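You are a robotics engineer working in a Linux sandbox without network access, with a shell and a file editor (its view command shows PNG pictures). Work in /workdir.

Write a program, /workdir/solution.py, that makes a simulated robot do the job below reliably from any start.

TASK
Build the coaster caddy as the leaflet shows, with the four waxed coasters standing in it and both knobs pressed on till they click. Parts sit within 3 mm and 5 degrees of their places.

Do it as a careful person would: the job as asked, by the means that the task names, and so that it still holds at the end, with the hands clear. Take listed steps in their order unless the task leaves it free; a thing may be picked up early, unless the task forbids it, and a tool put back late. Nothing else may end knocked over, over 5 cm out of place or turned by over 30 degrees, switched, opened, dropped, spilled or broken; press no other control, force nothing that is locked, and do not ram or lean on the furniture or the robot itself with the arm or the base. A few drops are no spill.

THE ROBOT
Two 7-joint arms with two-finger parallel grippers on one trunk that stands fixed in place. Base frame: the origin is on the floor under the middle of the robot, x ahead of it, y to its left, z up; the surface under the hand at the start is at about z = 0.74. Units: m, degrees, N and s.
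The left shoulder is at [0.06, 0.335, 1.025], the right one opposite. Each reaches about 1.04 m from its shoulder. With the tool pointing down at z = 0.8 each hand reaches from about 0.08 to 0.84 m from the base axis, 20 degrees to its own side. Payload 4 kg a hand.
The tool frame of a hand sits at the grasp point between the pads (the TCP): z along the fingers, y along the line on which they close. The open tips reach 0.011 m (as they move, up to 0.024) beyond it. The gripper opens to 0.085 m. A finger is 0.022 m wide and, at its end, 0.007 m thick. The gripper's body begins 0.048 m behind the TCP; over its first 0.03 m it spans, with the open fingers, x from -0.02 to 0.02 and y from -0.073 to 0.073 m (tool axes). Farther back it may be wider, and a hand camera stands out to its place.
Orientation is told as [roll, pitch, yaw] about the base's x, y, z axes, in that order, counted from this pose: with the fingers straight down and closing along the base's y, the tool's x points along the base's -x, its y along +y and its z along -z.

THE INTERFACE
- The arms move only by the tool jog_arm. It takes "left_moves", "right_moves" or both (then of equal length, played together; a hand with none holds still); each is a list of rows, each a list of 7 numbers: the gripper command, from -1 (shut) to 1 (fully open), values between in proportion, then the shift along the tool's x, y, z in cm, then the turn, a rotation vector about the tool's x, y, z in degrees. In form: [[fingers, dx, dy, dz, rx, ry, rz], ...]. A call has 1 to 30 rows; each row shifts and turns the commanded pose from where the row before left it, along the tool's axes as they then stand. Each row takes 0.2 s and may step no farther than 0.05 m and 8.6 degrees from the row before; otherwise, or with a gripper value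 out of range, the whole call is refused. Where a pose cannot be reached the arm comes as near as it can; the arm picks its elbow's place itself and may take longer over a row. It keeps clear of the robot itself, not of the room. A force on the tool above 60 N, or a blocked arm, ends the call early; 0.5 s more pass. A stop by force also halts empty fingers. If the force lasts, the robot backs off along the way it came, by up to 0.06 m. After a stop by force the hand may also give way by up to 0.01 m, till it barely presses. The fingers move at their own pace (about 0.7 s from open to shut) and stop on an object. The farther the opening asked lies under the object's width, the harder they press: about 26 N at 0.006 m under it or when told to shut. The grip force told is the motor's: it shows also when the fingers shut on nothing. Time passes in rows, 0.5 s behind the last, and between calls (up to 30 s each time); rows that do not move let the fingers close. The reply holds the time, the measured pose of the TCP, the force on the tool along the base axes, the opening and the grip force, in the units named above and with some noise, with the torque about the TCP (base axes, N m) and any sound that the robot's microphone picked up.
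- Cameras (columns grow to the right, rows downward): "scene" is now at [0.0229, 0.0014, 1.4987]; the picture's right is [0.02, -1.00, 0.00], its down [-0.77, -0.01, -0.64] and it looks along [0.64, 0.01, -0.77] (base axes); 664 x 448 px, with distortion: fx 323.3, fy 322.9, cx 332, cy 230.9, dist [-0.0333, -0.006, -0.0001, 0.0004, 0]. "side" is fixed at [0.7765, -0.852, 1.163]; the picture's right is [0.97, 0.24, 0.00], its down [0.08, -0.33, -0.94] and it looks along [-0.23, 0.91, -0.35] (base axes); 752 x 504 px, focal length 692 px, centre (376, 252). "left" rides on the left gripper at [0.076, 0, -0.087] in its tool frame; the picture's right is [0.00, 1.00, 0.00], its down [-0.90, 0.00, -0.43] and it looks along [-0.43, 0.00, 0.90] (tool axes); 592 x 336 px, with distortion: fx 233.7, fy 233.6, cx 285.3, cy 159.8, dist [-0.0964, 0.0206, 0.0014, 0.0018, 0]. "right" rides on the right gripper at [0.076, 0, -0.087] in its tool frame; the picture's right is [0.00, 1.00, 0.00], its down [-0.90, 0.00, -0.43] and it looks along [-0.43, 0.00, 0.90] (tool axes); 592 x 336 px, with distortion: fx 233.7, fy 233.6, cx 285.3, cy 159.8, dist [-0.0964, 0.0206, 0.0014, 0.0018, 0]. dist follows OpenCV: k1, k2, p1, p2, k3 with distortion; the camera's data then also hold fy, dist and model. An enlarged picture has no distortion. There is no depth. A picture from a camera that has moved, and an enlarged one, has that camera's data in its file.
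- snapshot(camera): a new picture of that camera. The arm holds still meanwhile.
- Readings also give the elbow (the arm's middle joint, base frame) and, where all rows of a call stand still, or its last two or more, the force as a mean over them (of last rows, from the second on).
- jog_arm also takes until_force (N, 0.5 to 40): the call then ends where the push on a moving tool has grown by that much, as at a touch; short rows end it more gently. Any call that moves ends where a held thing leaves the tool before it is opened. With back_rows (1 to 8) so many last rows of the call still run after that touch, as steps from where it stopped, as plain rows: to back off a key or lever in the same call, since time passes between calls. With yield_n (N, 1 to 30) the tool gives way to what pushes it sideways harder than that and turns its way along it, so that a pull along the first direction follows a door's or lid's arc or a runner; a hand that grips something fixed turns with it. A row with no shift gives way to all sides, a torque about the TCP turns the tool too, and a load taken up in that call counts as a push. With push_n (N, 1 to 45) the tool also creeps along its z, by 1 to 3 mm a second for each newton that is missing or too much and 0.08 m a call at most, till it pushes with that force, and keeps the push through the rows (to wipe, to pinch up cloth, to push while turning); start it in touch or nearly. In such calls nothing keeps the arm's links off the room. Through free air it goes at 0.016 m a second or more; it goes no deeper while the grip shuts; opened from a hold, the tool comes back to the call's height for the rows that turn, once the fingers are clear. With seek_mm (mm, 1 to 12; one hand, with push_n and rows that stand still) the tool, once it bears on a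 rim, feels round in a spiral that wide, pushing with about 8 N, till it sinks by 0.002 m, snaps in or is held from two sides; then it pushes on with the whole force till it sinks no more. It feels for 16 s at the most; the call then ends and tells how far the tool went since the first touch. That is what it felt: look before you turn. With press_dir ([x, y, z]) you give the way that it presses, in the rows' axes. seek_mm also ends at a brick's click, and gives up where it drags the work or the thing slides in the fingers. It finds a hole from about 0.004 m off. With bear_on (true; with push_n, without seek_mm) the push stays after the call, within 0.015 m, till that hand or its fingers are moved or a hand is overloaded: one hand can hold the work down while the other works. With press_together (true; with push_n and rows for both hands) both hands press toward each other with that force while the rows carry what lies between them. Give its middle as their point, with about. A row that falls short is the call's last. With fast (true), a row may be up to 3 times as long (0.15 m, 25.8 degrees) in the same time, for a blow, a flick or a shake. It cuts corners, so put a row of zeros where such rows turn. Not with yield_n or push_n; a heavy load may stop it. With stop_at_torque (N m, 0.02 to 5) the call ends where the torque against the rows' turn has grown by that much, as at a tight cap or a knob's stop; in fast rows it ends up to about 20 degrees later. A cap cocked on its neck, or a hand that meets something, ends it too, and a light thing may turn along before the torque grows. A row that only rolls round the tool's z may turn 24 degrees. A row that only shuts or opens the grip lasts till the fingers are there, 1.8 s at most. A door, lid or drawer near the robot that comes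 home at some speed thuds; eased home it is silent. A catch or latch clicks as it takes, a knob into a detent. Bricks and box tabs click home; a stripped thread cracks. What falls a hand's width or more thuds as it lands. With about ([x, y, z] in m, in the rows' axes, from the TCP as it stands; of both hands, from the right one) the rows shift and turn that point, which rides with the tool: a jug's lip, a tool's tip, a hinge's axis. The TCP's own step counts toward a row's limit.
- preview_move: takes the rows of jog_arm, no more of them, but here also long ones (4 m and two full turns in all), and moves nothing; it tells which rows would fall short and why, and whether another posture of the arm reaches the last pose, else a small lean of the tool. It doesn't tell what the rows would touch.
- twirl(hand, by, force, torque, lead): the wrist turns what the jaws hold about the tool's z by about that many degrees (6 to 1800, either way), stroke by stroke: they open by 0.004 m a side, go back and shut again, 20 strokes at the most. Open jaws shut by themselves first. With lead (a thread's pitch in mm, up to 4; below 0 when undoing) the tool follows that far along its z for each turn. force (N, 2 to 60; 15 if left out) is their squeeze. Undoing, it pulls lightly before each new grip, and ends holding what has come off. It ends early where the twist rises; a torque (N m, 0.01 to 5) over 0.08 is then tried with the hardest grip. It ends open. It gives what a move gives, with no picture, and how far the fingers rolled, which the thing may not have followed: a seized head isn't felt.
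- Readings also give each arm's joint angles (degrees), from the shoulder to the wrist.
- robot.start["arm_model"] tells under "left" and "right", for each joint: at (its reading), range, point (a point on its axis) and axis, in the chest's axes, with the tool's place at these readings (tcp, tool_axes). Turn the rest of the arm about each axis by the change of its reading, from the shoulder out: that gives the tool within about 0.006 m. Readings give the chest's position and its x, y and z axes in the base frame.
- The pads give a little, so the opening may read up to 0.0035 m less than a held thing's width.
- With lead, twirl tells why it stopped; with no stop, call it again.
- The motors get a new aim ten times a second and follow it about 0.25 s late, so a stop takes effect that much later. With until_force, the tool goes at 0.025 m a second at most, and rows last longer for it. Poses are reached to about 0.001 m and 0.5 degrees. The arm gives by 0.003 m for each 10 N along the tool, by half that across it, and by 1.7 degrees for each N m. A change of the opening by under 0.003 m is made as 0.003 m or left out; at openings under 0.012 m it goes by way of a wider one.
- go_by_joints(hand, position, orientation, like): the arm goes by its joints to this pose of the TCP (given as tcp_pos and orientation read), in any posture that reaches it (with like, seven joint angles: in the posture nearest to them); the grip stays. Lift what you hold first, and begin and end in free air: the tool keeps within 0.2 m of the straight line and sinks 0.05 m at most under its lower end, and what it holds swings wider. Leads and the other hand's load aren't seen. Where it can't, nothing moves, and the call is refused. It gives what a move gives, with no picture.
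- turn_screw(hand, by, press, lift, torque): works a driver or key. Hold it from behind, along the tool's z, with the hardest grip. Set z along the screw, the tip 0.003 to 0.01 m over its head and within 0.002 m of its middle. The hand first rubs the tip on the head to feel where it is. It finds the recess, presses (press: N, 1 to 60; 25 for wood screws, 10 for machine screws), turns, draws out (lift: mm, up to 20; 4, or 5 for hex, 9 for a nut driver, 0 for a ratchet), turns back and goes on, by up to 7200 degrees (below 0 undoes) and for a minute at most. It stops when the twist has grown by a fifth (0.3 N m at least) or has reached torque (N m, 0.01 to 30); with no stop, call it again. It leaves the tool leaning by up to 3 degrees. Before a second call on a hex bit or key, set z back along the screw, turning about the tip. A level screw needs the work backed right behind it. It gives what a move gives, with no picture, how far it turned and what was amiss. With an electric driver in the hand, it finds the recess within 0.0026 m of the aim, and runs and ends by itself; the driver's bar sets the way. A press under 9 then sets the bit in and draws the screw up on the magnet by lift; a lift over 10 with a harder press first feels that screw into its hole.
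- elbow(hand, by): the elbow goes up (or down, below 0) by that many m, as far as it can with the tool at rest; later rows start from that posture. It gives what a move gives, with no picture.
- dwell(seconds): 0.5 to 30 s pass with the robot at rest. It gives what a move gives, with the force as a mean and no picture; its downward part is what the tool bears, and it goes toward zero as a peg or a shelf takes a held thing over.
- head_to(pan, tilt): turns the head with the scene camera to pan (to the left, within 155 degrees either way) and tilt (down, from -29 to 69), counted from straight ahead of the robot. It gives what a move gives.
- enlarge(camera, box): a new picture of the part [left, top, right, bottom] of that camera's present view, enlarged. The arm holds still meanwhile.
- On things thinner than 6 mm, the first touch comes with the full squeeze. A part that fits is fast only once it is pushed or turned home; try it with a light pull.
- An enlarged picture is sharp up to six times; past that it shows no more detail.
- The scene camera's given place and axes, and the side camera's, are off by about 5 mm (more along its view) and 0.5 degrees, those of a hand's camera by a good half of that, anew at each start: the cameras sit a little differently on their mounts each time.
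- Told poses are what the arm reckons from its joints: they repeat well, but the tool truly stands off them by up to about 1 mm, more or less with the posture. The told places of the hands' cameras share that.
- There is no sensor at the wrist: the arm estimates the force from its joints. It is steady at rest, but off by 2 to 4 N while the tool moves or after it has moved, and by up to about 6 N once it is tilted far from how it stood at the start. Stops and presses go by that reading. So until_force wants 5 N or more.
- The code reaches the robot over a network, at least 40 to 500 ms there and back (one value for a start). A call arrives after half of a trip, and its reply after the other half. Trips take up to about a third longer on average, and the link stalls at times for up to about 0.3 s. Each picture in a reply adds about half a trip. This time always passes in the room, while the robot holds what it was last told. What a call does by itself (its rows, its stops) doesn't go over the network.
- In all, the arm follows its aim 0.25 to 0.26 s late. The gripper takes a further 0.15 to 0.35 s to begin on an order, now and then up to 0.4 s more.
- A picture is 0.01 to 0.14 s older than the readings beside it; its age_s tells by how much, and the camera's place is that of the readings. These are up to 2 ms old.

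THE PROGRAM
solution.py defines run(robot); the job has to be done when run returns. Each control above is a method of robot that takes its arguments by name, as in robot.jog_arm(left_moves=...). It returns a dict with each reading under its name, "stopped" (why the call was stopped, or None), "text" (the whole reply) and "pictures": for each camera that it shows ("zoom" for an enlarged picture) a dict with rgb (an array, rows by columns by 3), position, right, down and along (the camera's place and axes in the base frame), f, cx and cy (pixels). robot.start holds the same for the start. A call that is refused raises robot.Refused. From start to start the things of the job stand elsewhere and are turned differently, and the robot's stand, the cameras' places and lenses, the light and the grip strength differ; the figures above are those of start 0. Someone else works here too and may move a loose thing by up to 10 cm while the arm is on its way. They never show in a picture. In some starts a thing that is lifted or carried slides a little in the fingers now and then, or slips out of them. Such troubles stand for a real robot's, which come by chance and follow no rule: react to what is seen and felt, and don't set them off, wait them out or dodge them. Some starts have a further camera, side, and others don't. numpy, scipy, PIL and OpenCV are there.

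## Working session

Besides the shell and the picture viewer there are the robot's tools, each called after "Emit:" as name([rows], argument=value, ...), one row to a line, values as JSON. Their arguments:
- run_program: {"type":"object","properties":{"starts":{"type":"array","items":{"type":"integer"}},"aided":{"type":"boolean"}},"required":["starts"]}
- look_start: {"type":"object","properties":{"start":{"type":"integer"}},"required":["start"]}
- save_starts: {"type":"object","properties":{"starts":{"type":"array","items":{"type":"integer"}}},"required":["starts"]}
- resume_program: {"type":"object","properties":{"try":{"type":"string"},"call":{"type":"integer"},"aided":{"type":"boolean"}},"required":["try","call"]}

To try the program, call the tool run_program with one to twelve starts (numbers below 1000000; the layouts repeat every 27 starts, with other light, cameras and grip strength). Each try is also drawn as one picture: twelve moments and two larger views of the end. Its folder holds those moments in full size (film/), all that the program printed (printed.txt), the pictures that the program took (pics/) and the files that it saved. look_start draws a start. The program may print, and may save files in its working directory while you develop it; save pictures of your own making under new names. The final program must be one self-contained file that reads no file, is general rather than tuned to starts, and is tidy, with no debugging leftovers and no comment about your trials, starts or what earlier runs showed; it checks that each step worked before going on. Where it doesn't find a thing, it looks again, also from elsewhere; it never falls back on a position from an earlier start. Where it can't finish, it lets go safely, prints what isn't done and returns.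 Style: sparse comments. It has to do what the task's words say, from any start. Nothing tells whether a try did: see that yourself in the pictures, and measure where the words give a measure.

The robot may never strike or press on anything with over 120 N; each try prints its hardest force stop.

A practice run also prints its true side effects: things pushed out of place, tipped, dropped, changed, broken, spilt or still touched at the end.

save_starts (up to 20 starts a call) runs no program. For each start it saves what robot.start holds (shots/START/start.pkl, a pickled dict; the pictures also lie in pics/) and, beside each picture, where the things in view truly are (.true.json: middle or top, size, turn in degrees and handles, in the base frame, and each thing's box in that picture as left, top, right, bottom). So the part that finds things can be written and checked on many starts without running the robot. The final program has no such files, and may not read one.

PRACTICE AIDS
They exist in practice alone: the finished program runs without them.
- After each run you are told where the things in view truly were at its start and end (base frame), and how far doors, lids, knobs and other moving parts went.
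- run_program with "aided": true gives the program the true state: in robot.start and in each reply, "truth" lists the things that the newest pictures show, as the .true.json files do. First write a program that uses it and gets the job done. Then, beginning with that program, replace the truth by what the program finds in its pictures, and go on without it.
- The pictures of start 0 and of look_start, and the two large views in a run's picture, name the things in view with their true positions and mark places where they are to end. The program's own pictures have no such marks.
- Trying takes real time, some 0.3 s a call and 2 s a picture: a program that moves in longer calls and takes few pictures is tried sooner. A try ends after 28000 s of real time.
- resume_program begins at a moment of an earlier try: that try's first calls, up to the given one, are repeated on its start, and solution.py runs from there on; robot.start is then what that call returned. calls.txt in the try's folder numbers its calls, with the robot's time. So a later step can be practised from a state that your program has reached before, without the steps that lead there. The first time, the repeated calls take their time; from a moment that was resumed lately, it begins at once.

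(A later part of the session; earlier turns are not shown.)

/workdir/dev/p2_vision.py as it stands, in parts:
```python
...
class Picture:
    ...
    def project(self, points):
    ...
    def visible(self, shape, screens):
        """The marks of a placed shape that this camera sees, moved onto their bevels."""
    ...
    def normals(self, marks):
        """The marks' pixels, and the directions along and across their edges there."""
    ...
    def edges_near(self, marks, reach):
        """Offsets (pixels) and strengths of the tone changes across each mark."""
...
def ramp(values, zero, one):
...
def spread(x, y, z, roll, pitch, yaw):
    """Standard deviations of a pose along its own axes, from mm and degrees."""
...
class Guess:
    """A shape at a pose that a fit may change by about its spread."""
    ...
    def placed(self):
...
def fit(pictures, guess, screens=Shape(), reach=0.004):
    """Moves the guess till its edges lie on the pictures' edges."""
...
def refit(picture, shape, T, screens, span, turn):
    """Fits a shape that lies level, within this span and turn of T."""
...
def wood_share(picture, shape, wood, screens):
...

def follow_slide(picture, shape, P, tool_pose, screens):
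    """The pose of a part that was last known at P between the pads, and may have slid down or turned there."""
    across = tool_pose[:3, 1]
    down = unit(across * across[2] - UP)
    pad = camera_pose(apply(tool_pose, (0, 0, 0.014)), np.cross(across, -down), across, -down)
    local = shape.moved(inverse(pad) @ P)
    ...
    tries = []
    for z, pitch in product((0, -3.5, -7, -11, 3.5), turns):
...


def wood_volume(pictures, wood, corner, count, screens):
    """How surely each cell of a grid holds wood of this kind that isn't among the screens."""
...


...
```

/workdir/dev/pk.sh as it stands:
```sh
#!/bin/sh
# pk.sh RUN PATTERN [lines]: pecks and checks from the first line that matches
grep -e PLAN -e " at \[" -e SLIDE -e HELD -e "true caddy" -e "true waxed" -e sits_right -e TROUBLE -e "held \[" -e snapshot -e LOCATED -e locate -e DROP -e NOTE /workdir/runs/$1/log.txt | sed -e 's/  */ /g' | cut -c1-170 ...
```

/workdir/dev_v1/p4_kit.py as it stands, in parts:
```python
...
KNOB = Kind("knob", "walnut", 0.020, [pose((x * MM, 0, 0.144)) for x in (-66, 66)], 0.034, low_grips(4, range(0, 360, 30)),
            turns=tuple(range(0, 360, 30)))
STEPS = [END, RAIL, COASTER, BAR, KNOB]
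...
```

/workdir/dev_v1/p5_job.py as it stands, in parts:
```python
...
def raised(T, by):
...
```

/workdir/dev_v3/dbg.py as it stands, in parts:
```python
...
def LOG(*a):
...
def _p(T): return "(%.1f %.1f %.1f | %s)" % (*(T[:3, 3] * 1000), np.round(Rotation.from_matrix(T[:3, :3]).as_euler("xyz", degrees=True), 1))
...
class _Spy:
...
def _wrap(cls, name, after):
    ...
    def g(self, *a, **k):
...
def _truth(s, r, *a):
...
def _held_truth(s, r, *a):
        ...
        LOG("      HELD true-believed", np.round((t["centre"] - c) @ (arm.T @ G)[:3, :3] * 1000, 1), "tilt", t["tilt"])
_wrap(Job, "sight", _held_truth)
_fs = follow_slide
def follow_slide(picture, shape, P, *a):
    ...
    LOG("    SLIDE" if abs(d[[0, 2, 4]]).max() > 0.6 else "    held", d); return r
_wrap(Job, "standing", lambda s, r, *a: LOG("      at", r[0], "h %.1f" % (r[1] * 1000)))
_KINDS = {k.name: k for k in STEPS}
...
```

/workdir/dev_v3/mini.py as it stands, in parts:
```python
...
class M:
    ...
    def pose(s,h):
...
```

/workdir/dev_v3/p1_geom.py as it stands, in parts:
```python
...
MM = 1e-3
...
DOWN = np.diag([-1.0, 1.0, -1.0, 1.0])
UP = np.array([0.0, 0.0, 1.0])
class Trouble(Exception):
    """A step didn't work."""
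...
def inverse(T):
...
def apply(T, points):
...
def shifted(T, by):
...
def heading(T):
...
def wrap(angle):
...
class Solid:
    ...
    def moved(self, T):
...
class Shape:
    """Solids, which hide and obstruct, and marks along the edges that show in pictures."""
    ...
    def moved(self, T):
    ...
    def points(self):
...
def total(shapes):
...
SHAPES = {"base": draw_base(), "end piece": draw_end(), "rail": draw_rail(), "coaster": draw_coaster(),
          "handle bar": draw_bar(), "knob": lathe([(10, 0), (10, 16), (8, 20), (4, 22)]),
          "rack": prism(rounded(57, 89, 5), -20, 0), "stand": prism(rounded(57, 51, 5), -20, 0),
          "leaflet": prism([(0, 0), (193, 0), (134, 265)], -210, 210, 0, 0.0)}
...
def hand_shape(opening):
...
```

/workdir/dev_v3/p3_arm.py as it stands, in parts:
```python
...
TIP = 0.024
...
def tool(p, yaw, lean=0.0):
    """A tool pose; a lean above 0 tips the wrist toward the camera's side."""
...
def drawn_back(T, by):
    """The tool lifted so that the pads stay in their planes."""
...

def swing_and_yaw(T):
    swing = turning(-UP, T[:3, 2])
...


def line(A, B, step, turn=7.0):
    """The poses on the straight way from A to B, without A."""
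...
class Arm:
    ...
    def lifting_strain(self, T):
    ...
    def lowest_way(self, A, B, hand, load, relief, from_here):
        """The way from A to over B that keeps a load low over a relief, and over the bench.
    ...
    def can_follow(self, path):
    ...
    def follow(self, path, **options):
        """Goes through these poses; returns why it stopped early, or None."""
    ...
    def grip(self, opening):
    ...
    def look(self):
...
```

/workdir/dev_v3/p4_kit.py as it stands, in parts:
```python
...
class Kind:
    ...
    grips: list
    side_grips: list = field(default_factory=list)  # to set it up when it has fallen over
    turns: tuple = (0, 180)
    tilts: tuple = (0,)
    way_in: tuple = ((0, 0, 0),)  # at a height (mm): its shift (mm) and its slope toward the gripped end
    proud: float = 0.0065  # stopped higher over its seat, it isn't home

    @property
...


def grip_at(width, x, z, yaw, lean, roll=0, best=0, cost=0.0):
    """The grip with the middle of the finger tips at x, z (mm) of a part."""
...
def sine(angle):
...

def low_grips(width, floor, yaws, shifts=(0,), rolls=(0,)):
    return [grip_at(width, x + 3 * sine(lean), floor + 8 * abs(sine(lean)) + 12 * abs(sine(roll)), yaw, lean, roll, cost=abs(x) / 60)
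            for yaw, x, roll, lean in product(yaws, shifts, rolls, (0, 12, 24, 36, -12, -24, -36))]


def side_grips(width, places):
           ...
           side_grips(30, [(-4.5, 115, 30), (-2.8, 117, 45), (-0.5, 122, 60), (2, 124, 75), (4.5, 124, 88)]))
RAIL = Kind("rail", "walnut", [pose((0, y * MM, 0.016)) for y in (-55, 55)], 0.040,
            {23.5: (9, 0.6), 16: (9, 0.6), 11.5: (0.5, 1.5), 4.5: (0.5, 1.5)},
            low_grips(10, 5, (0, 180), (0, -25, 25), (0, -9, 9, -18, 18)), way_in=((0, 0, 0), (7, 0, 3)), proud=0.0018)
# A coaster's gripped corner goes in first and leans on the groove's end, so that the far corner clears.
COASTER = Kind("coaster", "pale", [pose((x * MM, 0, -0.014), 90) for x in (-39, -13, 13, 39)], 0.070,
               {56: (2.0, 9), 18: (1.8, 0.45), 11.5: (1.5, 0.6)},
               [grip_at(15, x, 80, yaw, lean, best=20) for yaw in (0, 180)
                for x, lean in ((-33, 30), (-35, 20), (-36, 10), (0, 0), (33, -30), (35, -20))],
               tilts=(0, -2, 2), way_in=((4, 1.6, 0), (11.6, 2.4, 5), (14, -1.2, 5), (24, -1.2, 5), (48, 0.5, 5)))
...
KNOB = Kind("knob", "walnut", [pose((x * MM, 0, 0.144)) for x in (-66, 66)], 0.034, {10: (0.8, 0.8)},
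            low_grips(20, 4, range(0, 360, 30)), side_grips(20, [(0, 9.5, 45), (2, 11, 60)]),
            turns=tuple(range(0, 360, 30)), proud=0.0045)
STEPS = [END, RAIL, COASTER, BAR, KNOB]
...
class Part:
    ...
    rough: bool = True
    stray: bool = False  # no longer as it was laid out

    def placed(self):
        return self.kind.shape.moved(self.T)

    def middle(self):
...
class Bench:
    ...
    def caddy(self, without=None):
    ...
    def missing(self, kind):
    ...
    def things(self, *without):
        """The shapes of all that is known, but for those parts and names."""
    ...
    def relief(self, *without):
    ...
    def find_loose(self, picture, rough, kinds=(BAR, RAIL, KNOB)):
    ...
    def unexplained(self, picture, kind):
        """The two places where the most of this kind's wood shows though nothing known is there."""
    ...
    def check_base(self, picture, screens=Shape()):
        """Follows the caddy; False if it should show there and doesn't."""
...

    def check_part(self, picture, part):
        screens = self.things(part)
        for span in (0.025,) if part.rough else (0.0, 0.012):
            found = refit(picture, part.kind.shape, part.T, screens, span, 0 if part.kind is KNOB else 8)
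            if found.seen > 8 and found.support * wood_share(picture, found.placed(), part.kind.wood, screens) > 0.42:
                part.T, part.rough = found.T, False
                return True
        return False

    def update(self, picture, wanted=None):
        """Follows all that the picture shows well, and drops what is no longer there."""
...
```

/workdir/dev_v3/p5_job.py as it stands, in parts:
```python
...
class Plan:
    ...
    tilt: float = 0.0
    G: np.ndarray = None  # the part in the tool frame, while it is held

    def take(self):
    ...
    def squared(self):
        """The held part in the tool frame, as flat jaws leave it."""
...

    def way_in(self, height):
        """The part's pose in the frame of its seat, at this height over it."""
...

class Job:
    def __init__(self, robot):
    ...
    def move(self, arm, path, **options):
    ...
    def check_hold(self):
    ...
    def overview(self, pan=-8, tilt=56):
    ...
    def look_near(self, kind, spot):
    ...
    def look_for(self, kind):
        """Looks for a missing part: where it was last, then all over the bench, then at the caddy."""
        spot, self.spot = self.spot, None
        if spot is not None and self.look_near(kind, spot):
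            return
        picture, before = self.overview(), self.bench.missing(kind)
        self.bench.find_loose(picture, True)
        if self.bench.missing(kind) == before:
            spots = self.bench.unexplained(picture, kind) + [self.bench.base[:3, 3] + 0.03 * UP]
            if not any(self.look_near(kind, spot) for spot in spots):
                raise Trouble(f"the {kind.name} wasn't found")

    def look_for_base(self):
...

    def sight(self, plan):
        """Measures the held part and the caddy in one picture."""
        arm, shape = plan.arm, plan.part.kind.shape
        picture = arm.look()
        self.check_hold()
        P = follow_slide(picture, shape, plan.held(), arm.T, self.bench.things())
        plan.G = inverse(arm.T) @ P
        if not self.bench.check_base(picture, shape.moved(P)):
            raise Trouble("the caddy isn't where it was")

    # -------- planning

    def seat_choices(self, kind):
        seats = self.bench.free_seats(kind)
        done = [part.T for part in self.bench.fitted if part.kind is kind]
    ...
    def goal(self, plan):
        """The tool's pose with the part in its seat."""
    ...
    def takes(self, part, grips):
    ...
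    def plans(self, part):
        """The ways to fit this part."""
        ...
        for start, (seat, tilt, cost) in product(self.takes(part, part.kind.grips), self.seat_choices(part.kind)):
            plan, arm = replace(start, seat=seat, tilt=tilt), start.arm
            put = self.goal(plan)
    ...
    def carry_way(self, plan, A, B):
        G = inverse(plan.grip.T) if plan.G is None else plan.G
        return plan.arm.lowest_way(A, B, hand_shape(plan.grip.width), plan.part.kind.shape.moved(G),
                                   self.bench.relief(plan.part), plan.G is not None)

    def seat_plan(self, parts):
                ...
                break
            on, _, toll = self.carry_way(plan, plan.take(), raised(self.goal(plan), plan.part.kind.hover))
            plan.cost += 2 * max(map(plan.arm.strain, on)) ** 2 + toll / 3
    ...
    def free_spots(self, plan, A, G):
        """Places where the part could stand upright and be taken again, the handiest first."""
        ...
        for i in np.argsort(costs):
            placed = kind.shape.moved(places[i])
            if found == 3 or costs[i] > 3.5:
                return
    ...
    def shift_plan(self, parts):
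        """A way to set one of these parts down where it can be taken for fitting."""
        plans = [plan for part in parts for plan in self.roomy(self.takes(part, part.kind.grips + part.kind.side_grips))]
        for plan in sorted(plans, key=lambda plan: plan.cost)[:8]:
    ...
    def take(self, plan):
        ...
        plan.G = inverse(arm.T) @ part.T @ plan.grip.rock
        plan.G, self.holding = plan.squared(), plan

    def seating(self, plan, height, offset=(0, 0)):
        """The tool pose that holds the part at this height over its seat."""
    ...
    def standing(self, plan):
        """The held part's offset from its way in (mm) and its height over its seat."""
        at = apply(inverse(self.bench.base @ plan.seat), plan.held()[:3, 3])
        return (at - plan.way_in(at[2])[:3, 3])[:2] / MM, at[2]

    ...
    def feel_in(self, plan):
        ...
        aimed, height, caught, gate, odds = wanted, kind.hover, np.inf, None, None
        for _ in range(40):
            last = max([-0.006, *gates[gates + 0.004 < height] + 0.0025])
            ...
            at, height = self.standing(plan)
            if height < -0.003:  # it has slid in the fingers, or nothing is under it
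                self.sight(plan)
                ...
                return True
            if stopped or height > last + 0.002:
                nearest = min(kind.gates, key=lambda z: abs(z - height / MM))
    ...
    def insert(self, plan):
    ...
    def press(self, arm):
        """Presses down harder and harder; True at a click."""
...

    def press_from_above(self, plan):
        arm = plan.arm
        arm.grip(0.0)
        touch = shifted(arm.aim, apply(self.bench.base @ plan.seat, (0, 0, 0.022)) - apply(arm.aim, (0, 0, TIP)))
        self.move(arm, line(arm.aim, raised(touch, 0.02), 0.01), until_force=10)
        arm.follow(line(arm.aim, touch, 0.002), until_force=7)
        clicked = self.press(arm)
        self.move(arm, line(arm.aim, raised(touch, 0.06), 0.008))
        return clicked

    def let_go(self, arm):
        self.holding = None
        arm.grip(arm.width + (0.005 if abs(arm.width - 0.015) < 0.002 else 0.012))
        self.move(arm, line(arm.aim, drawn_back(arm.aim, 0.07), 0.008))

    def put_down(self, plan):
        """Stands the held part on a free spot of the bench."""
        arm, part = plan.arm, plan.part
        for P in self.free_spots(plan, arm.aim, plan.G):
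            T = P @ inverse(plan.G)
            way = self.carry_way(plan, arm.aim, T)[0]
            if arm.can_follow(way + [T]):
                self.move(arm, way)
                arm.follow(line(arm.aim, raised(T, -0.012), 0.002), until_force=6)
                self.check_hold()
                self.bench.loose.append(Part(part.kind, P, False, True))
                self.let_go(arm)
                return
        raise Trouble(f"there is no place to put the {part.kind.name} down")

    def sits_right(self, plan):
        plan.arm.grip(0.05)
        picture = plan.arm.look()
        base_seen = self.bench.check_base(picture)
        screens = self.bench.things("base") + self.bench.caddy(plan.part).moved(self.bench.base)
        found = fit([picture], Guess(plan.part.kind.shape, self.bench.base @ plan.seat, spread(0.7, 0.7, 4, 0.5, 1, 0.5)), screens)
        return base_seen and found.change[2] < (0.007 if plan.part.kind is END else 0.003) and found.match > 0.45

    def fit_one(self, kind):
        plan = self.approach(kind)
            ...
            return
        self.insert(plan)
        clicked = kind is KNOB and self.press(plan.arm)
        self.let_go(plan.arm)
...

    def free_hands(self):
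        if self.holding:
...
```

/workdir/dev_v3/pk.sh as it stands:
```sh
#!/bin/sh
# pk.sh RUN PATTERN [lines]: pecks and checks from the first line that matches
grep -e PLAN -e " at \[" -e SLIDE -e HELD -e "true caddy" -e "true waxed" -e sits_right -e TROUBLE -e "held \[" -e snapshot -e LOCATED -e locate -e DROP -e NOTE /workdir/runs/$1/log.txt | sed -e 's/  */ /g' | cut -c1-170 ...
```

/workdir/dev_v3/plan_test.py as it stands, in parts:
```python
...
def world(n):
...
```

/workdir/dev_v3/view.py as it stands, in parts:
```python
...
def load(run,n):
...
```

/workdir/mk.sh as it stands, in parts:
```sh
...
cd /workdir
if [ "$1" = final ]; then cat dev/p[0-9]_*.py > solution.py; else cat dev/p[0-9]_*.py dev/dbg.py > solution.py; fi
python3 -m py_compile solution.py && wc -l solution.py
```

View /workdir/tmp/o.png

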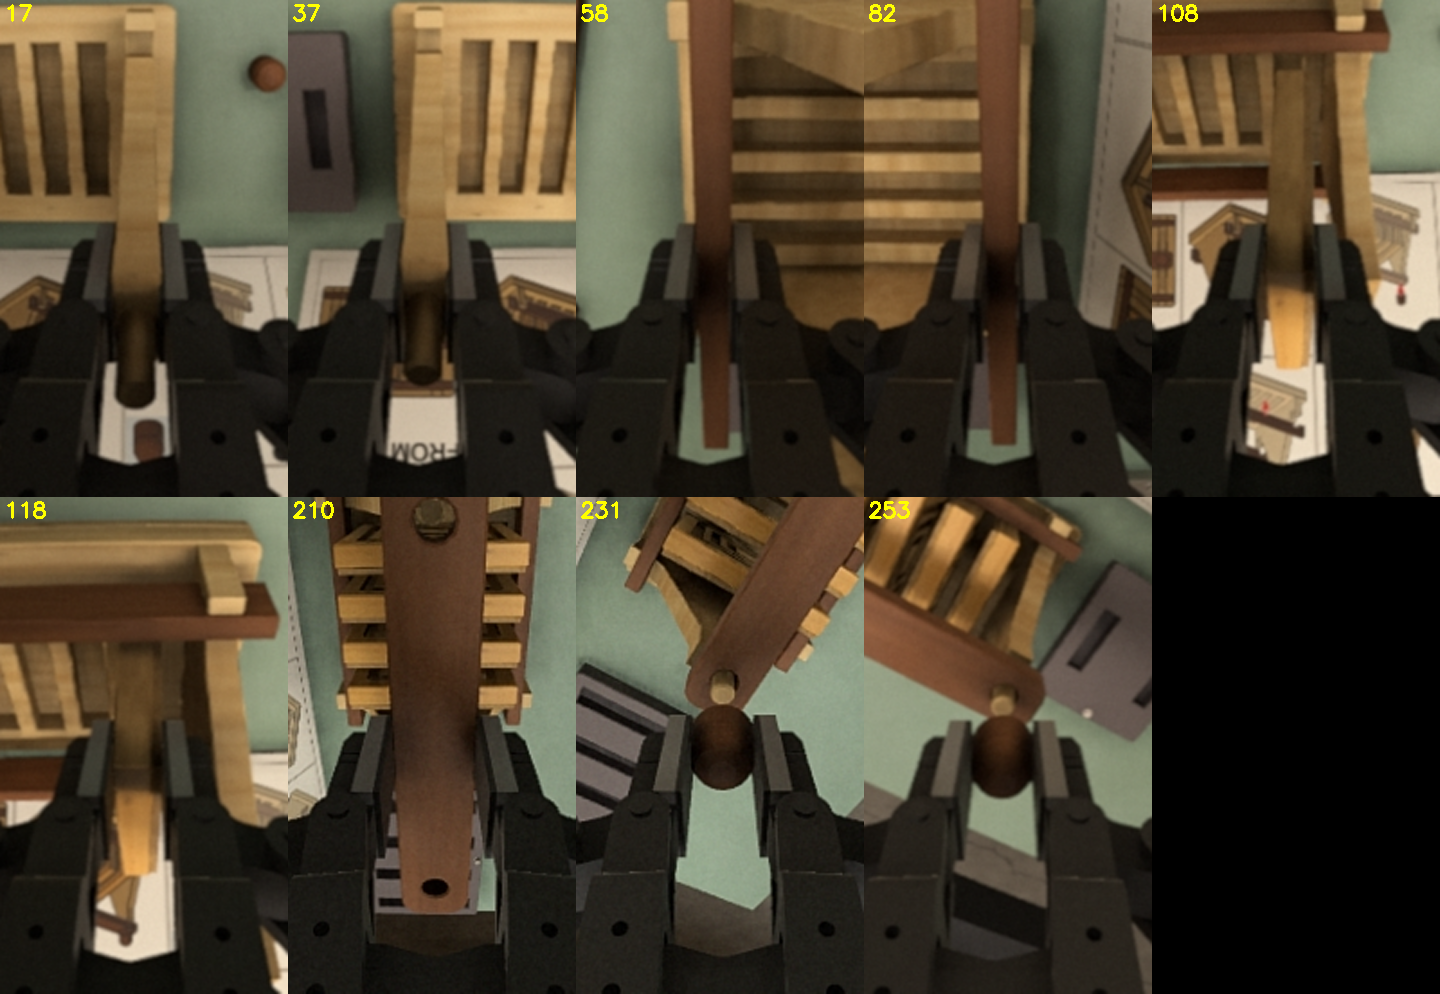

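```bash
cd /workdir && for d in runs/02[2-4]_*; do awk -v r=$(basename $d) '/ PLAN /{if(k=="rail")print r, o; k=$3; o=""} / at \[/{h=$NF; o=o" "int(h+0.5)} END{if(k=="rail")print r,o}' $d/log.txt; done | cut -c1-200; dev/pk.sh 022_start58 "PLAN rail" 14
```

```text
022_start55  26 18 13 7 4 3 0
022_start55  27 19 15 10 10 10 10 10 10 9 7 0
022_start57  26 19 14 8 3 3 6 3 3 0
022_start57  26 19 14 11 9 8 4 3 4 4 4 4 4 0
022_start58  25 18 13 6 0
022_start58  28 20 15 10 8 6 7 5 6 5 4 5 5 6 7 5 5 3 3 0
022_start59  26 18 14 8 4 0
022_start59  26 19 14 7 0
022_start60  26 18 13 6 0
022_start60  27 19 15 8 0
022_start61  25 17 13 6 4 3 4 0
022_start61  25 17 13 6 3 0
022_start62  25 18 13 10 10 10 7 4 3 4 0
022_start62  26 18 13 11 7 0
022_start63  26 18 13 6 4 0
022_start63  26 18 14 6 0
022_start64  27 18 15 7 4 1
022_start64  26 19 14 7 5 0
022_start65  25 19 14 10 7 0
022_start65  26 19 15 10 7 3 0
022_start66  26 19 14 9 9 10 7 4 0
022_start66  27 19 15 8 3 0
022_start67  26 18 14 7 0
022_start67  27 20 15 10 10 10 10 10 10 10 10 10 10 9 10 9 9 10 9 10 9 10 5 0
023_start55  27 18 14 7 4 0
023_start55  26 21 18 14 9 10 10 9 9 9 9 7 8 7 7 0
023_start58  26 19 14 7 0
023_start58  27 20 15 9 7 7 4 0
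023_start60  26 19 16 14 7 5 5 5 1
023_start60  26 20 14 10 10 10 10 9 9 9 9 9 7 -2
024_start0 
024_start1  27 19 14 10 7 4 4 0
024_start1  26 18 14 9 9 3 3 -1
024_start11  26 18 13 6 4 0
024_start11  27 19 15 11 11 9 9 9 8 4 6 6 5 5 5 1
024_start12  26 19 15 8 0
024_start12  27 19 15 8 0
024_start3  25 18 15 7 3 2 1
024_start3  26 19 13 9 9 9 9 9 9 9 9 8 3 0
024_start4  26 19 14 10 9 9 9 9 9 9 9 9 9 9 9 9 9 9 9 9 9 9 9 9 9 8 4 4 4 1
024_start4 
024_start5  27 19 14 7 3 3 2 0
024_start5 
024_start6  26 19 14 10 10 9 9 10 10 10 7 0
024_start6  27 19 15 8 2
024_start7  26 19 15 14 14 13 12 11 9 7 5 4 4 4 5 4 5 5 3 2 2 2
024_start7  26 19 15 7 0
024_start8  27 19 15 8 2
024_start8  26 19 15 12 8 8 8 8 8 8 8 8 8 8 9 8 8 8 9 9 8 9 9 9 9 9 9 9 9 9 9 9 9 9 9 9 9 9 9 9 9 27 19 15 8 1
 108 PLAN rail right cost 0.53 part (351.6 116.2 740.0 | [ 0. 0. 71.8]) grip (0.0 0.0 29.0 | [ 0. 0. 180.]) rock 0 seat (0.0 55.0 16.0 | [0. 0. 0.]) 0
 112 #49 snapshot right
 129 #58 snapshot right
 129 held [-0. -0.01 0. 0. -0. 0.03]
 129 HELD true-believed [-0.2 -0.6 0.5] tilt 3
[0.11 -0.45] h 25.4 [0.52 0.45] h 17.7 [0.51 -0.35] h 13.0 [0.71 -0.26] h 6.0 [0.26 -0.29] h -0.2 
 142 #68 snapshot right
 142 true caddy base [ -1.1 0.3 -10. ] yaw -0.8 tilt 0
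 142 true caddy end piece [64.9 0.5 71. ] yaw -179.8 tilt 0
 142 true caddy rail [-0.4 55.3 27. ] yaw -179.8 tilt 0
 142 true caddy end piece [-67.1 1.2 71. ] yaw -179.8 tilt 0
 145 PLAN rail right cost 1.52 part (415.3 175.3 740.0 | [ 0. 0. 89.4]) grip (0.0 0.0 30.9 | [ 0. 0. 180.]) rock 9 seat (0.0 -55.0 16.0 | [0. 0. 0.]) 0
 149 #73 snapshot right
 167 #82 snapshot right
```

```bash
cd /workdir && python3 - <<'E'
import re
def sub(p,a,b,cnt=1):
    s=open(p).read(); assert s.count(a)>=1,(p,a); open(p,'w').write(s.replace(a,b))
def between(p,a,b,new):
    s=open(p).read(); i=s.index(a); j=s.index(b,i); open(p,'w').write(s[:i]+new+s[j:])
V='dev/p2_vision.py'
between(V,'def follow_slide','def wood_volume','''class Watch:
    """The outline of a held part's ends as it shows just after the grasp."""

    def __init__(self, picture, placed, screens):
        marks = picture.visible(placed, screens)
        view = picture.eye - marks["at"]
        marks = marks[(marks["n1"] * view).sum(1) * (marks["n2"] * view).sum(1) < 0]
        pixels, _, across = picture.normals(marks)
        sink = abs(((picture.project(marks["at"] - MM * UP) - pixels) * across).sum(1))
        _, found, strength = picture.edges_near(marks, 3)
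        best = np.arange(len(marks)), strength.argmax(1)
        self.ends = Shape(marks=[marks]).moved(inverse(picture.T))
        self.at, self.play = found[best][:, None], np.maximum(1.2 * sink[:, None], 0.7)
        self.weight = (sink > 0.5) * sink * marks["share"] * ramp(strength[best], 0.03, 0.1)

    def still(self, picture):
        """The share of it that a later picture shows in the same place."""
        _, found, strength = picture.edges_near(self.ends.moved(picture.T).marks, 5)
        there = (strength * (abs(found - self.at) < self.play)).max(1) > np.maximum(0.03, 0.4 * strength.max(1))
        return np.average(there, weights=self.weight) if self.weight.sum() > 0.3 else 1.0


''')
A='dev/p3_arm.py'
sub(A,'''def swing_and_yaw(T):''','''def touching(T, point, way):
    """The tool, turned as T, where its shut fingers meet a point when they come this way."""
    corner = apply(T, (np.clip(0.1 * way @ T[:3, 0], -0.008, 0.008), 0, TIP - 0.003))
    return shifted(T, point - corner - 0.003 * way)


def swing_and_yaw(T):''')
K='dev/p4_kit.py'
sub(K,'''    way_in: tuple = ((0, 0, 0),)  # at a height (mm): its shift (mm) and its slope toward the gripped end
    proud: float = 0.0065  # stopped higher over its seat, it isn't home
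''','''    way_in: tuple = ((0, 0, 0),)  # at a height (mm): its shift (mm) and its slope toward the leading end
    rest: float = 0.0  # it is let go this far over its seat; heights count from there
''')
sub(K,'''RAIL = Kind("rail", "walnut", [pose((0, y * MM, 0.016)) for y in (-55, 55)], 0.040,
            {23.5: (9, 0.6), 16: (9, 0.6), 11.5: (0.5, 1.5), 4.5: (0.5, 1.5)},
            low_grips(10, 5, (0, 180), (0, -25, 25), (0, -9, 9, -18, 18)), way_in=((0, 0, 0), (7, 0, 3)), proud=0.0018)
''','''# A rail is laid in the slots a little to one end, then pushed along till its notches drop.
RAIL = Kind("rail", "walnut", [pose((0, y * MM, 0.016)) for y in (-55, 55)], 0.030, {12.5: (9, 0.6)},
            low_grips(10, 5, (0, 180), (0, -25, 25), (0, -9, 9, -18, 18)), way_in=((0, 4, 0),), rest=0.008)
''')
sub(K,'''turns=tuple(range(0, 360, 30)), proud=0.0045)''','''turns=tuple(range(0, 360, 30)))''')
sub(K,'''    stray: bool = False  # no longer as it was laid out
''','''    stray: bool = False  # no longer as it was laid out
    slides: int = 0
''')
between(K,'    def check_part','    def update','''    def check_part(self, picture, part):
        screens = self.things(part)
        tries = [refit(picture, part.kind.shape, part.T, screens, span, 0 if part.kind is KNOB else 8) for span in (0.0, 0.025)]
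        found = max(tries, key=lambda guess: guess.match)
        if found.seen > 8 and found.support * wood_share(picture, found.placed(), part.kind.wood, screens) > 0.42:
            part.T, part.rough = found.T, False
            return True
        return False

''')
J='dev/p5_job.py'
sub(J,'''    G: np.ndarray = None  # the part in the tool frame, while it is held
''','''    lead: float = 1.0  # the part's leading end
    G: np.ndarray = None  # the part in the tool frame, while it is held
    watch: Watch = None
    slid: bool = False
''')
between(J,'    def way_in(self, height):','class Job:','''    def load(self):
        """The part in the tool frame; if it has slid, in all the ways that it may hang."""
        shape = self.part.kind.shape.moved(inverse(self.grip.T) if self.G is None else self.G)
        if not self.slid:
            return shape
        pad, down = pose((0, 0, 0.014)), -UP @ self.arm.T[:3, :3]
        x, _, z = shape.middle() - pad[:3, 3]
        swing = 2 * wrap(np.degrees(np.arctan2(down[0], down[2]) - np.arctan2(x, z)))
        return total(shape.moved(pose(0.008 * down) @ pad @ pose(pitch=a) @ inverse(pad)) for a in np.linspace(0, swing, 5))

    def way_in(self, height):
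        """The part's pose in the frame of its seat, at this height."""
        heights, *values = np.transpose(self.part.kind.way_in)
        shift, slope = (self.lead * np.interp(height / MM, heights, v) for v in values)
        return pose((shift * MM, 0, height + self.part.kind.rest), 0, slope, self.tilt)


''')
between(J,'    def sight(self, plan):','    # -------- planning','''    def sight(self, plan):
        """Checks the held part and measures it against the caddy, in one picture."""
        arm, part = plan.arm, plan.part
        picture = arm.look()
        self.check_hold()
        if plan.watch.still(picture) < 0.5 and part.slides < 3:
            plan.slid, part.slides = True, part.slides + 1
            raise Trouble(f"the {part.kind.name} slid in the fingers")
        held = Guess(part.kind.shape.moved(plan.G), arm.T, spread(0, 0.4, 0, 0.3, 0, 0.3))
        plan.G = inverse(arm.T) @ fit([picture], held, self.bench.things(), 0.002).T @ plan.G
        if not self.bench.check_base(picture, part.kind.shape.moved(plan.held())):
            raise Trouble("the caddy isn't where it was")

''')
sub(J,'''            plan, arm = replace(start, seat=seat, tilt=tilt), start.arm''','''            plan, arm = replace(start, seat=seat, tilt=tilt, lead=np.sign(start.grip.T[0, 3] + 1e-6)), start.arm''')
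sub(J,'''        G = inverse(plan.grip.T) if plan.G is None else plan.G
        return plan.arm.lowest_way(A, B, hand_shape(plan.grip.width), plan.part.kind.shape.moved(G),
                                   self.bench.relief(plan.part), plan.G is not None)
''','''        return plan.arm.lowest_way(A, B, hand_shape(plan.grip.width), plan.load(), self.bench.relief(plan.part), plan.G is not None)
''')
sub(J,'''raised(self.goal(plan), plan.part.kind.hover))''','''raised(self.goal(plan), plan.part.kind.hover + plan.part.kind.rest))''')
sub(J,'''            placed = kind.shape.moved(places[i])
''','''            placed = plan.load().moved(tools[i])
''')
sub(J,'''        plan.G, self.holding = plan.squared(), plan
''','''        plan.G, self.holding = plan.squared(), plan
        plan.watch = Watch(arm.look(), plan.load().moved(arm.T), self.bench.things())
''')
sub(J,'''        at = apply(inverse(self.bench.base @ plan.seat), plan.held()[:3, 3])
        return''','''        at = apply(inverse(self.bench.base @ plan.seat), plan.held()[:3, 3]) - plan.part.kind.rest * UP
        return''')
sub(J,'''        for _ in range(40):''','''        for _ in range(22):''')
between(J,'''            if height < -0.003:''','''            if stopped or height > last + 0.002:''','''            if height < -0.003 - kind.rest:  # it gives way in the fingers, or nothing is under it
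                return False
            if height < 0.0065 and (stopped or last < 0):
                if kind is COASTER:
                    self.offsets[arm, plan.grip] = at[1]
                return True
''')
between(J,'    def press_from_above','    def let_go','''    def press_from_above(self, plan):
        """Presses on a part's top with shut fingers; True if it is home."""
        arm, kind = plan.arm, plan.part.kind
        top = (apply(plan.grip.T, (0, 0, TIP))[0] * (kind is COASTER), 0, kind.shape.points()[:, 2].max())
        touch = touching(self.goal(plan), apply(self.bench.base @ plan.seat, top), -UP)
        arm.grip(0.0)
        self.move(arm, line(arm.aim, raised(touch, 0.03), 0.008), until_force=10)
        arm.follow(line(arm.aim, raised(touch, 0.008), 0.004) + line(raised(touch, 0.008), raised(touch, -0.006), 0.0012), until_force=7)
        home = self.press(arm) if kind is KNOB else abs(arm.T[2, 3] - touch[2, 3]) < 0.0022
        self.move(arm, line(arm.aim, drawn_back(touch, 0.05), 0.008))
        return home

    def pushes(self, plan):
        """For each end of a rail, the tool's pose as it pushes the rail just past its seat; the handier end first."""
        found = []
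        for end, lean in product((1, -1), (0, 12, 24, 36)):
            turned = pose(pitch=end * lean) @ tool((0, 0, 0), heading(plan.grip.T))
            T = self.bench.base @ plan.seat @ touching(turned, (end * 0.082, 0, 0.014), np.array([-end, 0, 0]))
            room = self.bench.room(T, 0.0, plan.part)
            found.append((plan.arm.lifting_strain(T) ** 2 + 3 * (1 - room / 0.012) ** 2 + abs(lean - 12) / 60, end, T))
        best = sorted((min((f for f in found if f[1] == end), key=lambda f: f[0]) for end in (1, -1)), key=lambda f: f[0])
        return [(end, T) for cost, end, T in best if cost < 4 or cost == best[0][0]]

    def push_along(self, plan, pushes):
        """Pushes a rail that lies in its slots to and fro till it is home."""
        arm = plan.arm
        for end, T in (pushes * 3)[:3]:
            out = end * 0.011 * (self.bench.base @ plan.seat)[:3, 0]
            start = shifted(T, out + 0.011 * UP)
            arm.grip(0.0)
            self.move(arm, line(arm.aim, raised(start, 0.04), 0.01))
            self.move(arm, line(arm.aim, start, 0.004), until_force=9)
            arm.follow(line(arm.aim, T, 0.0012), until_force=9)
            self.move(arm, line(arm.aim, shifted(T, out), 0.004) + line(shifted(T, out), raised(start, 0.04), 0.01))
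            if self.press_from_above(plan):
                return True
        return False

''')
between(J,'    def put_down','    def sits_right','''    def put_down(self, plan):
        """Stands the held part on a free spot of the bench; the bench squares it if it hangs askew."""
        arm, part = plan.arm, plan.part
        for P in self.free_spots(plan, arm.aim, plan.G):
            T = P @ inverse(plan.G)
            way = self.carry_way(plan, arm.aim, T)[0]
            if arm.can_follow(way + [T]):
                self.move(arm, way)
                arm.follow(line(arm.aim, raised(T, -0.012), 0.002), until_force=12 if plan.slid else 6)
                self.check_hold()
                part.T, part.rough, part.stray = P, False, True
                self.bench.loose.append(part)
                self.let_go(arm)
                return
        raise Trouble(f"there is no place to put the {part.kind.name} down")

''')
between(J,'        self.insert(plan)\n        clicked','    def free_hands','''        pushes = self.pushes(plan) if kind is RAIL else None
        plan.lead = pushes[0][0] if pushes else plan.lead
        self.insert(plan)
        clicked = kind is KNOB and self.press(plan.arm)
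        self.let_go(plan.arm)
        plan.part.T = plan.seat
        if kind is RAIL:
            home = self.push_along(plan, pushes)
        else:
            home = (clicked if kind is KNOB else self.sits_right(plan)) or self.press_from_above(plan)
        if not home:
            raise Trouble(f"the {kind.name} doesn't sit right")
        self.bench.fitted.append(plan.part)
        self.spot = None

''')
between(J,'    def sits_right','    def fit_one','''    def sits_right(self, plan):
        plan.arm.grip(0.05)
        picture, bench, shape = plan.arm.look(), self.bench, plan.part.kind.shape
        base_seen = bench.check_base(picture, shape.moved(bench.base @ plan.seat))
        found = fit([picture], Guess(shape, bench.base @ plan.seat, spread(0.7, 0.7, 4, 0.5, 1, 0.5)), bench.things())
        return base_seen and found.change[2] < 0.003 and found.match > 0.45

''')
sub(J,'''        spot, self.spot = self.spot, None
        if spot is not None and self.look_near(kind, spot):
            return
        picture, before = self.overview(), self.bench.missing(kind)
        self.bench.find_loose(picture, True)
        if self.bench.missing(kind) == before:
            spots = self.bench.unexplained(picture, kind) + [self.bench.base[:3, 3] + 0.03 * UP]
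            if not any(self.look_near(kind, spot) for spot in spots):
                raise Trouble(f"the {kind.name} wasn't found")
''','''        if self.spot is None or not self.look_near(kind, self.spot):
            picture, before = self.overview(), self.bench.missing(kind)
            self.bench.find_loose(picture, True)
            if self.bench.missing(kind) == before:
                spots = self.bench.unexplained(picture, kind) + [self.bench.base[:3, 3] + 0.03 * UP]
                if not any(self.look_near(kind, spot) for spot in spots):
                    raise Trouble(f"the {kind.name} wasn't found")
        self.spot = None
''')
D='dev/dbg.py'
between(D,'_fs = follow_slide','_wrap(Job, "standing"','''_wrap(Watch, "still", lambda s, r, *a: LOG("    SLIDE" if r < 0.5 else "    held", "[ %.2f ] weight %.2f" % (r, s.weight.sum())))
_sight = Job.sight
def _sight2(self, plan):
    try: _sight(self, plan)
    finally: _held_truth(self, None, plan)
Job.sight = _sight2
def _touched(s, r, plan):
    LOG("NOTE touch", r); s.robot.snapshot(camera=plan.arm.side) if s.robot.truth else 0; _truth(s, r)
_wrap(Job, "press_from_above", _touched)
_wrap(Job, "pushes", lambda s, r, *a: LOG("NOTE pushes", [(e, _p(T @ DOWN)) for e, T in r]))
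''')
sub(D,'_wrap(Job, "sight", _held_truth)\n','')
E
./mk.sh; grep -n "caddy(" dev/p[0-9]*.py; cat dev/plan_test.py
```

```text
1932 solution.py
dev/p4_kit.py:119:    def caddy(self, without=None):
dev/p4_kit.py:137:            shapes.append(self.caddy().moved(self.base))
dev/p4_kit.py:190:        found = detect(picture, self.caddy(), "pale", pose((0, 0, TABLE + 0.02)), self.things("base"), SHAPES["base"],
dev/p4_kit.py:223:        if len(picture.visible(self.caddy().moved(self.base), screens)) < 80:
dev/p4_kit.py:226:            found = refit(picture, self.caddy(), self.base, screens, span, 6)
exec(open('/workdir/dev/h.py').read())
LOG=lambda *a: None
class Rb:
    Refused=KeyError
    def preview_move(s,**k): return {'text':''}
def world(n):
    tr=truth_of(n); r=Rb(); r.start=pickle.load(open(f'/workdir/shots/{n}/start.pkl','rb'))
    job=Job(r); b=job.bench
    g=lambda nm:[t for t in tr if t['name']==nm]
    base=g('caddy base'); co=g('waxed coaster'); en=g('caddy end piece')
    if not base or len(co)<4 or len(en)<2: return None
    c=np.mean([t['centre'] for t in co],0); e=np.mean([t['centre'] for t in en],0)
    yaw=np.degrees(np.arctan2(*(e-c)[1::-1]))
    b.base=pose((*base[0]['centre'][:2],.76),base[0]['yaw'])
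    for name,p in (('rack',c),('stand',e)):
        b.fixed[name]=pose((*p[:2],.76),yaw+90); k,sl=HOLDERS[name]; b.loose+=[Part(k,b.fixed[name]@S,False) for S in sl]
    row=pose((*e[:2],TABLE),yaw)
    b.row=row; b.rough=set()
    lf=g('coaster caddy leaflet')
    u=apply(inverse(row),lf[0]['centre']) if lf else (-.225,.2)
    b.fixed['leaflet']=row@pose((u[0],u[1]-0.0965,0))
    zones = [(165, 500, -220, 50, 16), (160, 500, 50, 200, 130), (190, 500, 160, 200, 420), (-600, 500, 320, 360, 600)]
    b.keep_off = total(slab(rectangle(*zone[:4]), 0, zone[4]) for zone in zones).moved(row)
    for nm,k in (('caddy rail',RAIL),('caddy handle bar',BAR),('caddy knob',KNOB)):
        b.loose+=[Part(k,pose((*t['centre'][:2],TABLE),0 if k is KNOB else t['yaw'])) for t in g(nm)]
    for a in job.arms: a.T=a.aim=a.rest; a.joints=[0]*6+[180-a.winding(a.rest)]
    return job
if __name__=='__main__':
  for n in map(int,sys.argv[1:]):
    job=world(n)
    if not job: print(n,'no truth'); continue
    b=job.bench; out=[]; t=time.time()
    for kind in STEPS:
        while b.free_seats(kind):
            if not any(p.kind is kind for p in b.loose): out.append(kind.name[0]+'?'); break
            try: plan=job.choose(kind)
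            except Trouble as e: out.append('**'+kind.name+'**'); b.fitted+=[Part(kind,S) for S in b.free_seats(kind)]; b.loose=[p for p in b.loose if p.kind is not kind]; break
            if plan.seat is None: out.append('**shift '+kind.name+'**'); b.loose.remove(plan.part); b.loose.append(Part(kind,next(job.free_spots(plan,plan.take(),inverse(plan.grip.T))),False,True)); continue
            take=plan.take(); ar=b.things(plan.part)+b.keep_off; put=job.goal(plan)
            way,roomy,toll=job.carry_way(plan,take,raised(put,kind.hover)); G=inverse(plan.grip.T)
            body=hand_shape(plan.grip.width)+kind.shape.moved(G); cl=min(clearance(body.moved(T),ar,0.02) for T in paced(way[5:],0.005)[::2]) if os.environ.get('CL') else 0
            hi=max((T@G)[2,3] for T in way)-TABLE
            rk=gap(plan.grip.rock,np.eye(4))[1]
            out.append('%s%s%.1f[%d%s %d/%d h%d n%d/%d c%d]'%(kind.name[0].upper(),plan.arm.side[0],plan.cost,round(-np.degrees(np.arcsin(plan.grip.T[2,0]))),'r%d'%round(rk) if rk>1 else '',b.room(take,plan.grip.width+.016,plan.part)*1000,b.room(put,plan.grip.width+.004,plan.part)*1000,hi*1000,roomy,len(way),cl*1000))
            b.loose.remove(plan.part); plan.part.T=plan.seat; b.fitted.append(plan.part)
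    print(n,' '.join(out),'%.0fs'%(time.time()-t),flush=True)
```

```bash
cd /workdir && python3 - <<'E'
def sub(p,a,b,cnt=1):
    s=open(p).read(); assert s.count(a)>=1,(p,a); open(p,'w').write(s.replace(a,b))
sub('dev/p4_kit.py','''    def caddy(self, without=None):
        return SHAPES["base"] + total(part.placed() for part in self.fitted if part is not without)''','''    def caddy(self):
        return SHAPES["base"] + total(part.placed() for part in self.fitted)''')
E
cat > tmp/l2.py <<'E'
exec(open('/workdir/dev/plan_test.py').read().split("if __name__")[0])
job=world(2); b=job.bench
print('base',b.base[:3,3],heading(b.base))
for k in STEPS[:4]:
    b.fitted+=[Part(k,S) for S in k.seats]; b.loose=[p for p in b.loose if p.kind is not k]
for p in b.loose:
    print('knob',p.T[:3,3], apply(inverse(b.row),p.T[:3,3]))
    for arm in job.arms:
        t=[pl for pl in job.takes(p,KNOB.grips) if pl.arm is arm]
        print(arm.side,len(t),'min strain',min(arm.lifting_strain(p.T@g.T) for g in KNOB.grips), 'rooms',sorted(round(b.room(pl.take(),0.036,p)*1000,1) for pl in t)[-8:])
    print('plans',[(round(pl.cost,2),pl.arm.side,pl.seat[0,3]) for pl in job.plans(p)])
for S in KNOB.seats:
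    for arm in job.arms:
        r=[(round(arm.lifting_strain(b.base@S@g.T),2),round(b.room(b.base@S@g.T,0.024)*1000)) for g in KNOB.grips]
        print(S[0,3],arm.side,sorted(r)[:10])
E
python3 tmp/l2.py
```

```text
base [0.65 0.03 0.76] 131.0
knob [ 0.74 -0.09  0.74] [-0.07 -0.03  0.  ]
left 14 min strain 0.0 rooms [np.float64(-9.4), np.float64(-9.4), np.float64(-7.7), np.float64(-7.7), np.float64(-7.2), np.float64(-7.2), np.float64(-6.8), np.float64(-6.8)]
right 48 min strain 0.0 rooms [np.float64(-7.2), np.float64(-6.8), np.float64(-6.8), np.float64(-5.6), np.float64(0.1), np.float64(0.2), np.float64(0.2), np.float64(0.3)]
plans []
knob [ 0.89 -0.06  0.74] [0.02 0.11 0.  ]
left 0 min strain 1.1345343291258772 rooms []
right 4 min strain 0.4189371422052345 rooms [np.float64(-0.1), np.float64(4.0), 12.0, 12.0]
plans [(np.float64(3.94), 'right', np.float64(-0.066)), (np.float64(3.95), 'right', np.float64(0.066)), (np.float64(4.16), 'right', np.float64(0.066)), (np.float64(4.16), 'right', np.float64(0.066)), (np.float64(4.17), 'right', np.float64(-0.066)), (np.float64(4.17), 'right', np.float64(0.066)), (np.float64(4.18), 'right', np.float64(-0.066)), (np.float64(4.19), 'right', np.float64(-0.066)), (np.float64(4.2), 'right', np.float64(0.066)), (np.float64(4.42), 'right', np.float64(0.066)), (np.float64(4.43), 'right', np.float64(-0.066)), (np.float64(4.45), 'right', np.float64(-0.066)), (np.float64(4.46), 'right', np.float64(0.066)), (np.float64(4.49), 'right', np.float64(0.066)), (np.float64(4.82), 'right', np.float64(0.066)), (np.float64(4.91), 'right', np.float64(-0.066)), (np.float64(4.94), 'right', np.float64(0.066)), (np.float64(4.97), 'right', np.float64(-0.066)), (np.float64(5.13), 'right', np.float64(-0.066)), (np.float64(5.37), 'right', np.float64(-0.066)),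 (np.float64(5.39), 'right', np.float64(-0.066)), (np.float64(5.49), 'right', np.float64(0.066)), (np.float64(5.52), 'right', np.float64(-0.066)), (np.float64(5.58), 'right', np.float64(-0.066)), (np.float64(5.61), 'right', np.float64(0.066)), (np.float64(5.63), 'right', np.float64(-0.066)), (np.float64(5.64), 'right', np.float64(-0.066)), (np.float64(5.65), 'right', np.float64(0.066)), (np.float64(5.74), 'right', np.float64(0.066)), (np.float64(5.76), 'right', np.float64(0.066)), (np.float64(5.77), 'right', np.float64(-0.066)), (np.float64(6.55), 'right', np.float64(-0.066)), (np.float64(6.58), 'right', np.float64(-0.066))]
-0.066 left [(0.0, 2), (0.0, 2), (0.0, 2), (0.0, 2), (0.0, 2), (0.0, 2), (0.0, 2), (0.0, 2), (0.0, 3), (0.0, 3)]
-0.066 right [(0.0, 2), (0.0, 2), (0.0, 2), (0.0, 2), (0.0, 2), (0.0, 2), (0.0, 2), (0.0, 3), (0.0, 3), (0.0, 3)]
0.066 left [(0.0, 2), (0.0, 2), (0.0, 2), (0.0, 2), (0.0, 2), (0.0, 2), (0.0, 2), (0.0, 2), (0.0, 2), (0.0, 2)]
0.066 right [(0.0, 2), (0.0, 2), (0.0, 2), (0.0, 2), (0.0, 2), (0.0, 2), (0.0, 2), (0.0, 2), (0.0, 3), (0.0, 3)]
```

```bash
cd /workdir && cat >> tmp/l2.py <<'E'
p=b.loose[0]
print('in base frame',apply(inverse(b.base),p.T[:3,3])*1000,'stand',apply(inverse(b.base),b.fixed['stand'][:3,3])*1000)
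for extra in (0.016,0.010):
  for lean in (0,12,24,36,48,60,-24,-36,-48):
    r=[]
    for yaw in range(0,360,10):
        g=grip_at(20,3*sine(lean),4+8*abs(sine(lean)),yaw,lean); T=p.T@g.T
        st=min(a.lifting_strain(T) for a in job.arms)
        if st<1.1: r.append((round(b.room(T,0.02+extra,p)*1000,1),yaw,round(st,2)))
    print(extra,lean,[(float(a),y,float(s)) for a,y,s in sorted(r)[::-1][:4]])
E
python3 tmp/l2.py | tail -19; ls shots/2/pics
```

```text
in base frame [-154.99   16.81  -20.  ] stand [-220.92  -18.64    0.  ]
0.016 0 [(4.3, 140, 1.09), (4.0, 130, 1.09), (0.3, 120, 1.09), (0.2, 330, 1.09)]
0.016 12 [(-3.2, 340, 0.15), (-5.6, 330, 0.31), (-6.0, 350, 0.02), (-6.3, 100, 0.92)]
0.016 24 [(-3.9, 340, 0.0), (-6.6, 100, 0.83), (-7.0, 350, 0.0), (-7.2, 10, 0.0)]
0.016 36 [(-6.0, 340, 0.0), (-6.0, 10, 0.0), (-6.8, 0, 0.0), (-7.1, 20, 0.38)]
0.016 48 [(-7.7, 10, 0.0), (-7.9, 20, 0.2), (-8.3, 100, 0.92), (-8.6, 30, 0.86)]
0.016 60 [(-1000.0, 350, 0.0), (-1000.0, 340, 0.0), (-1000.0, 330, 0.0), (-1000.0, 320, 0.0)]
0.016 -24 [(-3.9, 160, 0.0), (-6.6, 280, 0.83), (-7.0, 170, 0.0), (-7.2, 190, 0.0)]
0.016 -36 [(-6.0, 190, 0.0), (-6.0, 160, 0.0), (-6.8, 180, 0.0), (-7.1, 200, 0.0)]
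0.016 -48 [(-7.7, 190, 0.0), (-7.9, 200, 0.0), (-8.3, 280, 0.92), (-8.6, 210, 0.0)]
0.01 0 [(4.4, 130, 1.09), (4.3, 140, 1.09), (1.0, 330, 1.09), (1.0, 150, 1.09)]
0.01 12 [(-2.1, 340, 0.15), (-4.3, 350, 0.02), (-5.4, 100, 0.92), (-5.6, 330, 0.31)]
0.01 24 [(-3.0, 340, 0.0), (-5.6, 350, 0.0), (-5.8, 0, 0.0), (-6.1, 100, 0.83)]
0.01 36 [(-4.7, 10, 0.0), (-5.9, 20, 0.38), (-6.0, 340, 0.0), (-6.3, 0, 0.0)]
0.01 48 [(-6.7, 30, 0.86), (-7.2, 100, 0.92), (-7.2, 20, 0.2), (-7.6, 90, 0.15)]
0.01 60 [(-1000.0, 350, 0.0), (-1000.0, 340, 0.0), (-1000.0, 330, 0.0), (-1000.0, 320, 0.0)]
0.01 -24 [(-3.0, 160, 0.0), (-5.6, 170, 0.0), (-5.8, 180, 0.0), (-6.1, 280, 0.83)]
0.01 -36 [(-4.7, 190, 0.0), (-5.9, 200, 0.0), (-6.0, 160, 0.0), (-6.3, 180, 0.0)]
0.01 -48 [(-6.7, 210, 0.0), (-7.2, 280, 0.92), (-7.2, 200, 0.0), (-7.6, 270, 0.15)]
000_left.json
000_left.png
000_left.true.json
000_right.json
000_right.png
000_right.true.json
000_scene.json
000_scene.png
000_scene.true.json
000_side.json
000_side.png
000_side.true.json
```

```bash
cd /workdir && python3 - <<'E'
def sub(p,a,b,cnt=1):
    s=open(p).read(); assert s.count(a)>=1,(p,a); open(p,'w').write(s.replace(a,b))
K='dev/p4_kit.py'
sub(K,'''    side_grips: list = field(default_factory=list)  # to set it up when it has fallen over''','''    spare_grips: list = field(default_factory=list)  # to move it when it has fallen over or lies in a tight place''')
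sub(K,'''def low_grips(width, floor, yaws, shifts=(0,), rolls=(0,)):''','''def low_grips(width, floor, yaws, shifts=(0,), rolls=(0,), leans=(0, 12, 24, 36, -12, -24, -36)):''')
sub(K,'''product(yaws, shifts, rolls, (0, 12, 24, 36, -12, -24, -36))]''','''product(yaws, shifts, rolls, leans)]''')
sub(K,'''low_grips(20, 4, range(0, 360, 30)), side_grips(20, [(0, 9.5, 45), (2, 11, 60)]),''','''low_grips(20, 4, range(0, 360, 30)),
            side_grips(20, [(0, 9.5, 45), (2, 11, 60)]) + low_grips(20, 7, range(0, 360, 10), (-5, 5), leans=(0, 6, -6)),''')
sub('dev/p5_job.py','part.kind.side_grips','part.kind.spare_grips')
E
python3 dev/plan_test.py 2; ./mk.sh
```

```text
2 Er1.9[-32 11/12 h53 n32/32 c0] Er1.9[-32 12/12 h53 n25/25 c0] Rr0.6[0 12/12 h83 n22/23 c0] Rl1.5[-12 12/12 h191 n29/29 c0] Cl2.4[20 9/3 h76 n38/39 c0] Cl4.3[20 9/0 h76 n39/40 c0] Cl4.3[20 9/0 h76 n31/43 c0] Cl5.1[30 12/0 h119 n46/47 c0] Hl1.6[-12 12/12 h192 n27/27 c0] Kr4.5[-36 12/2 h198 n27/27 c0] **shift knob** Kr2.9[12 12/3 h198 n33/33 c0] 23s
1933 solution.py
```

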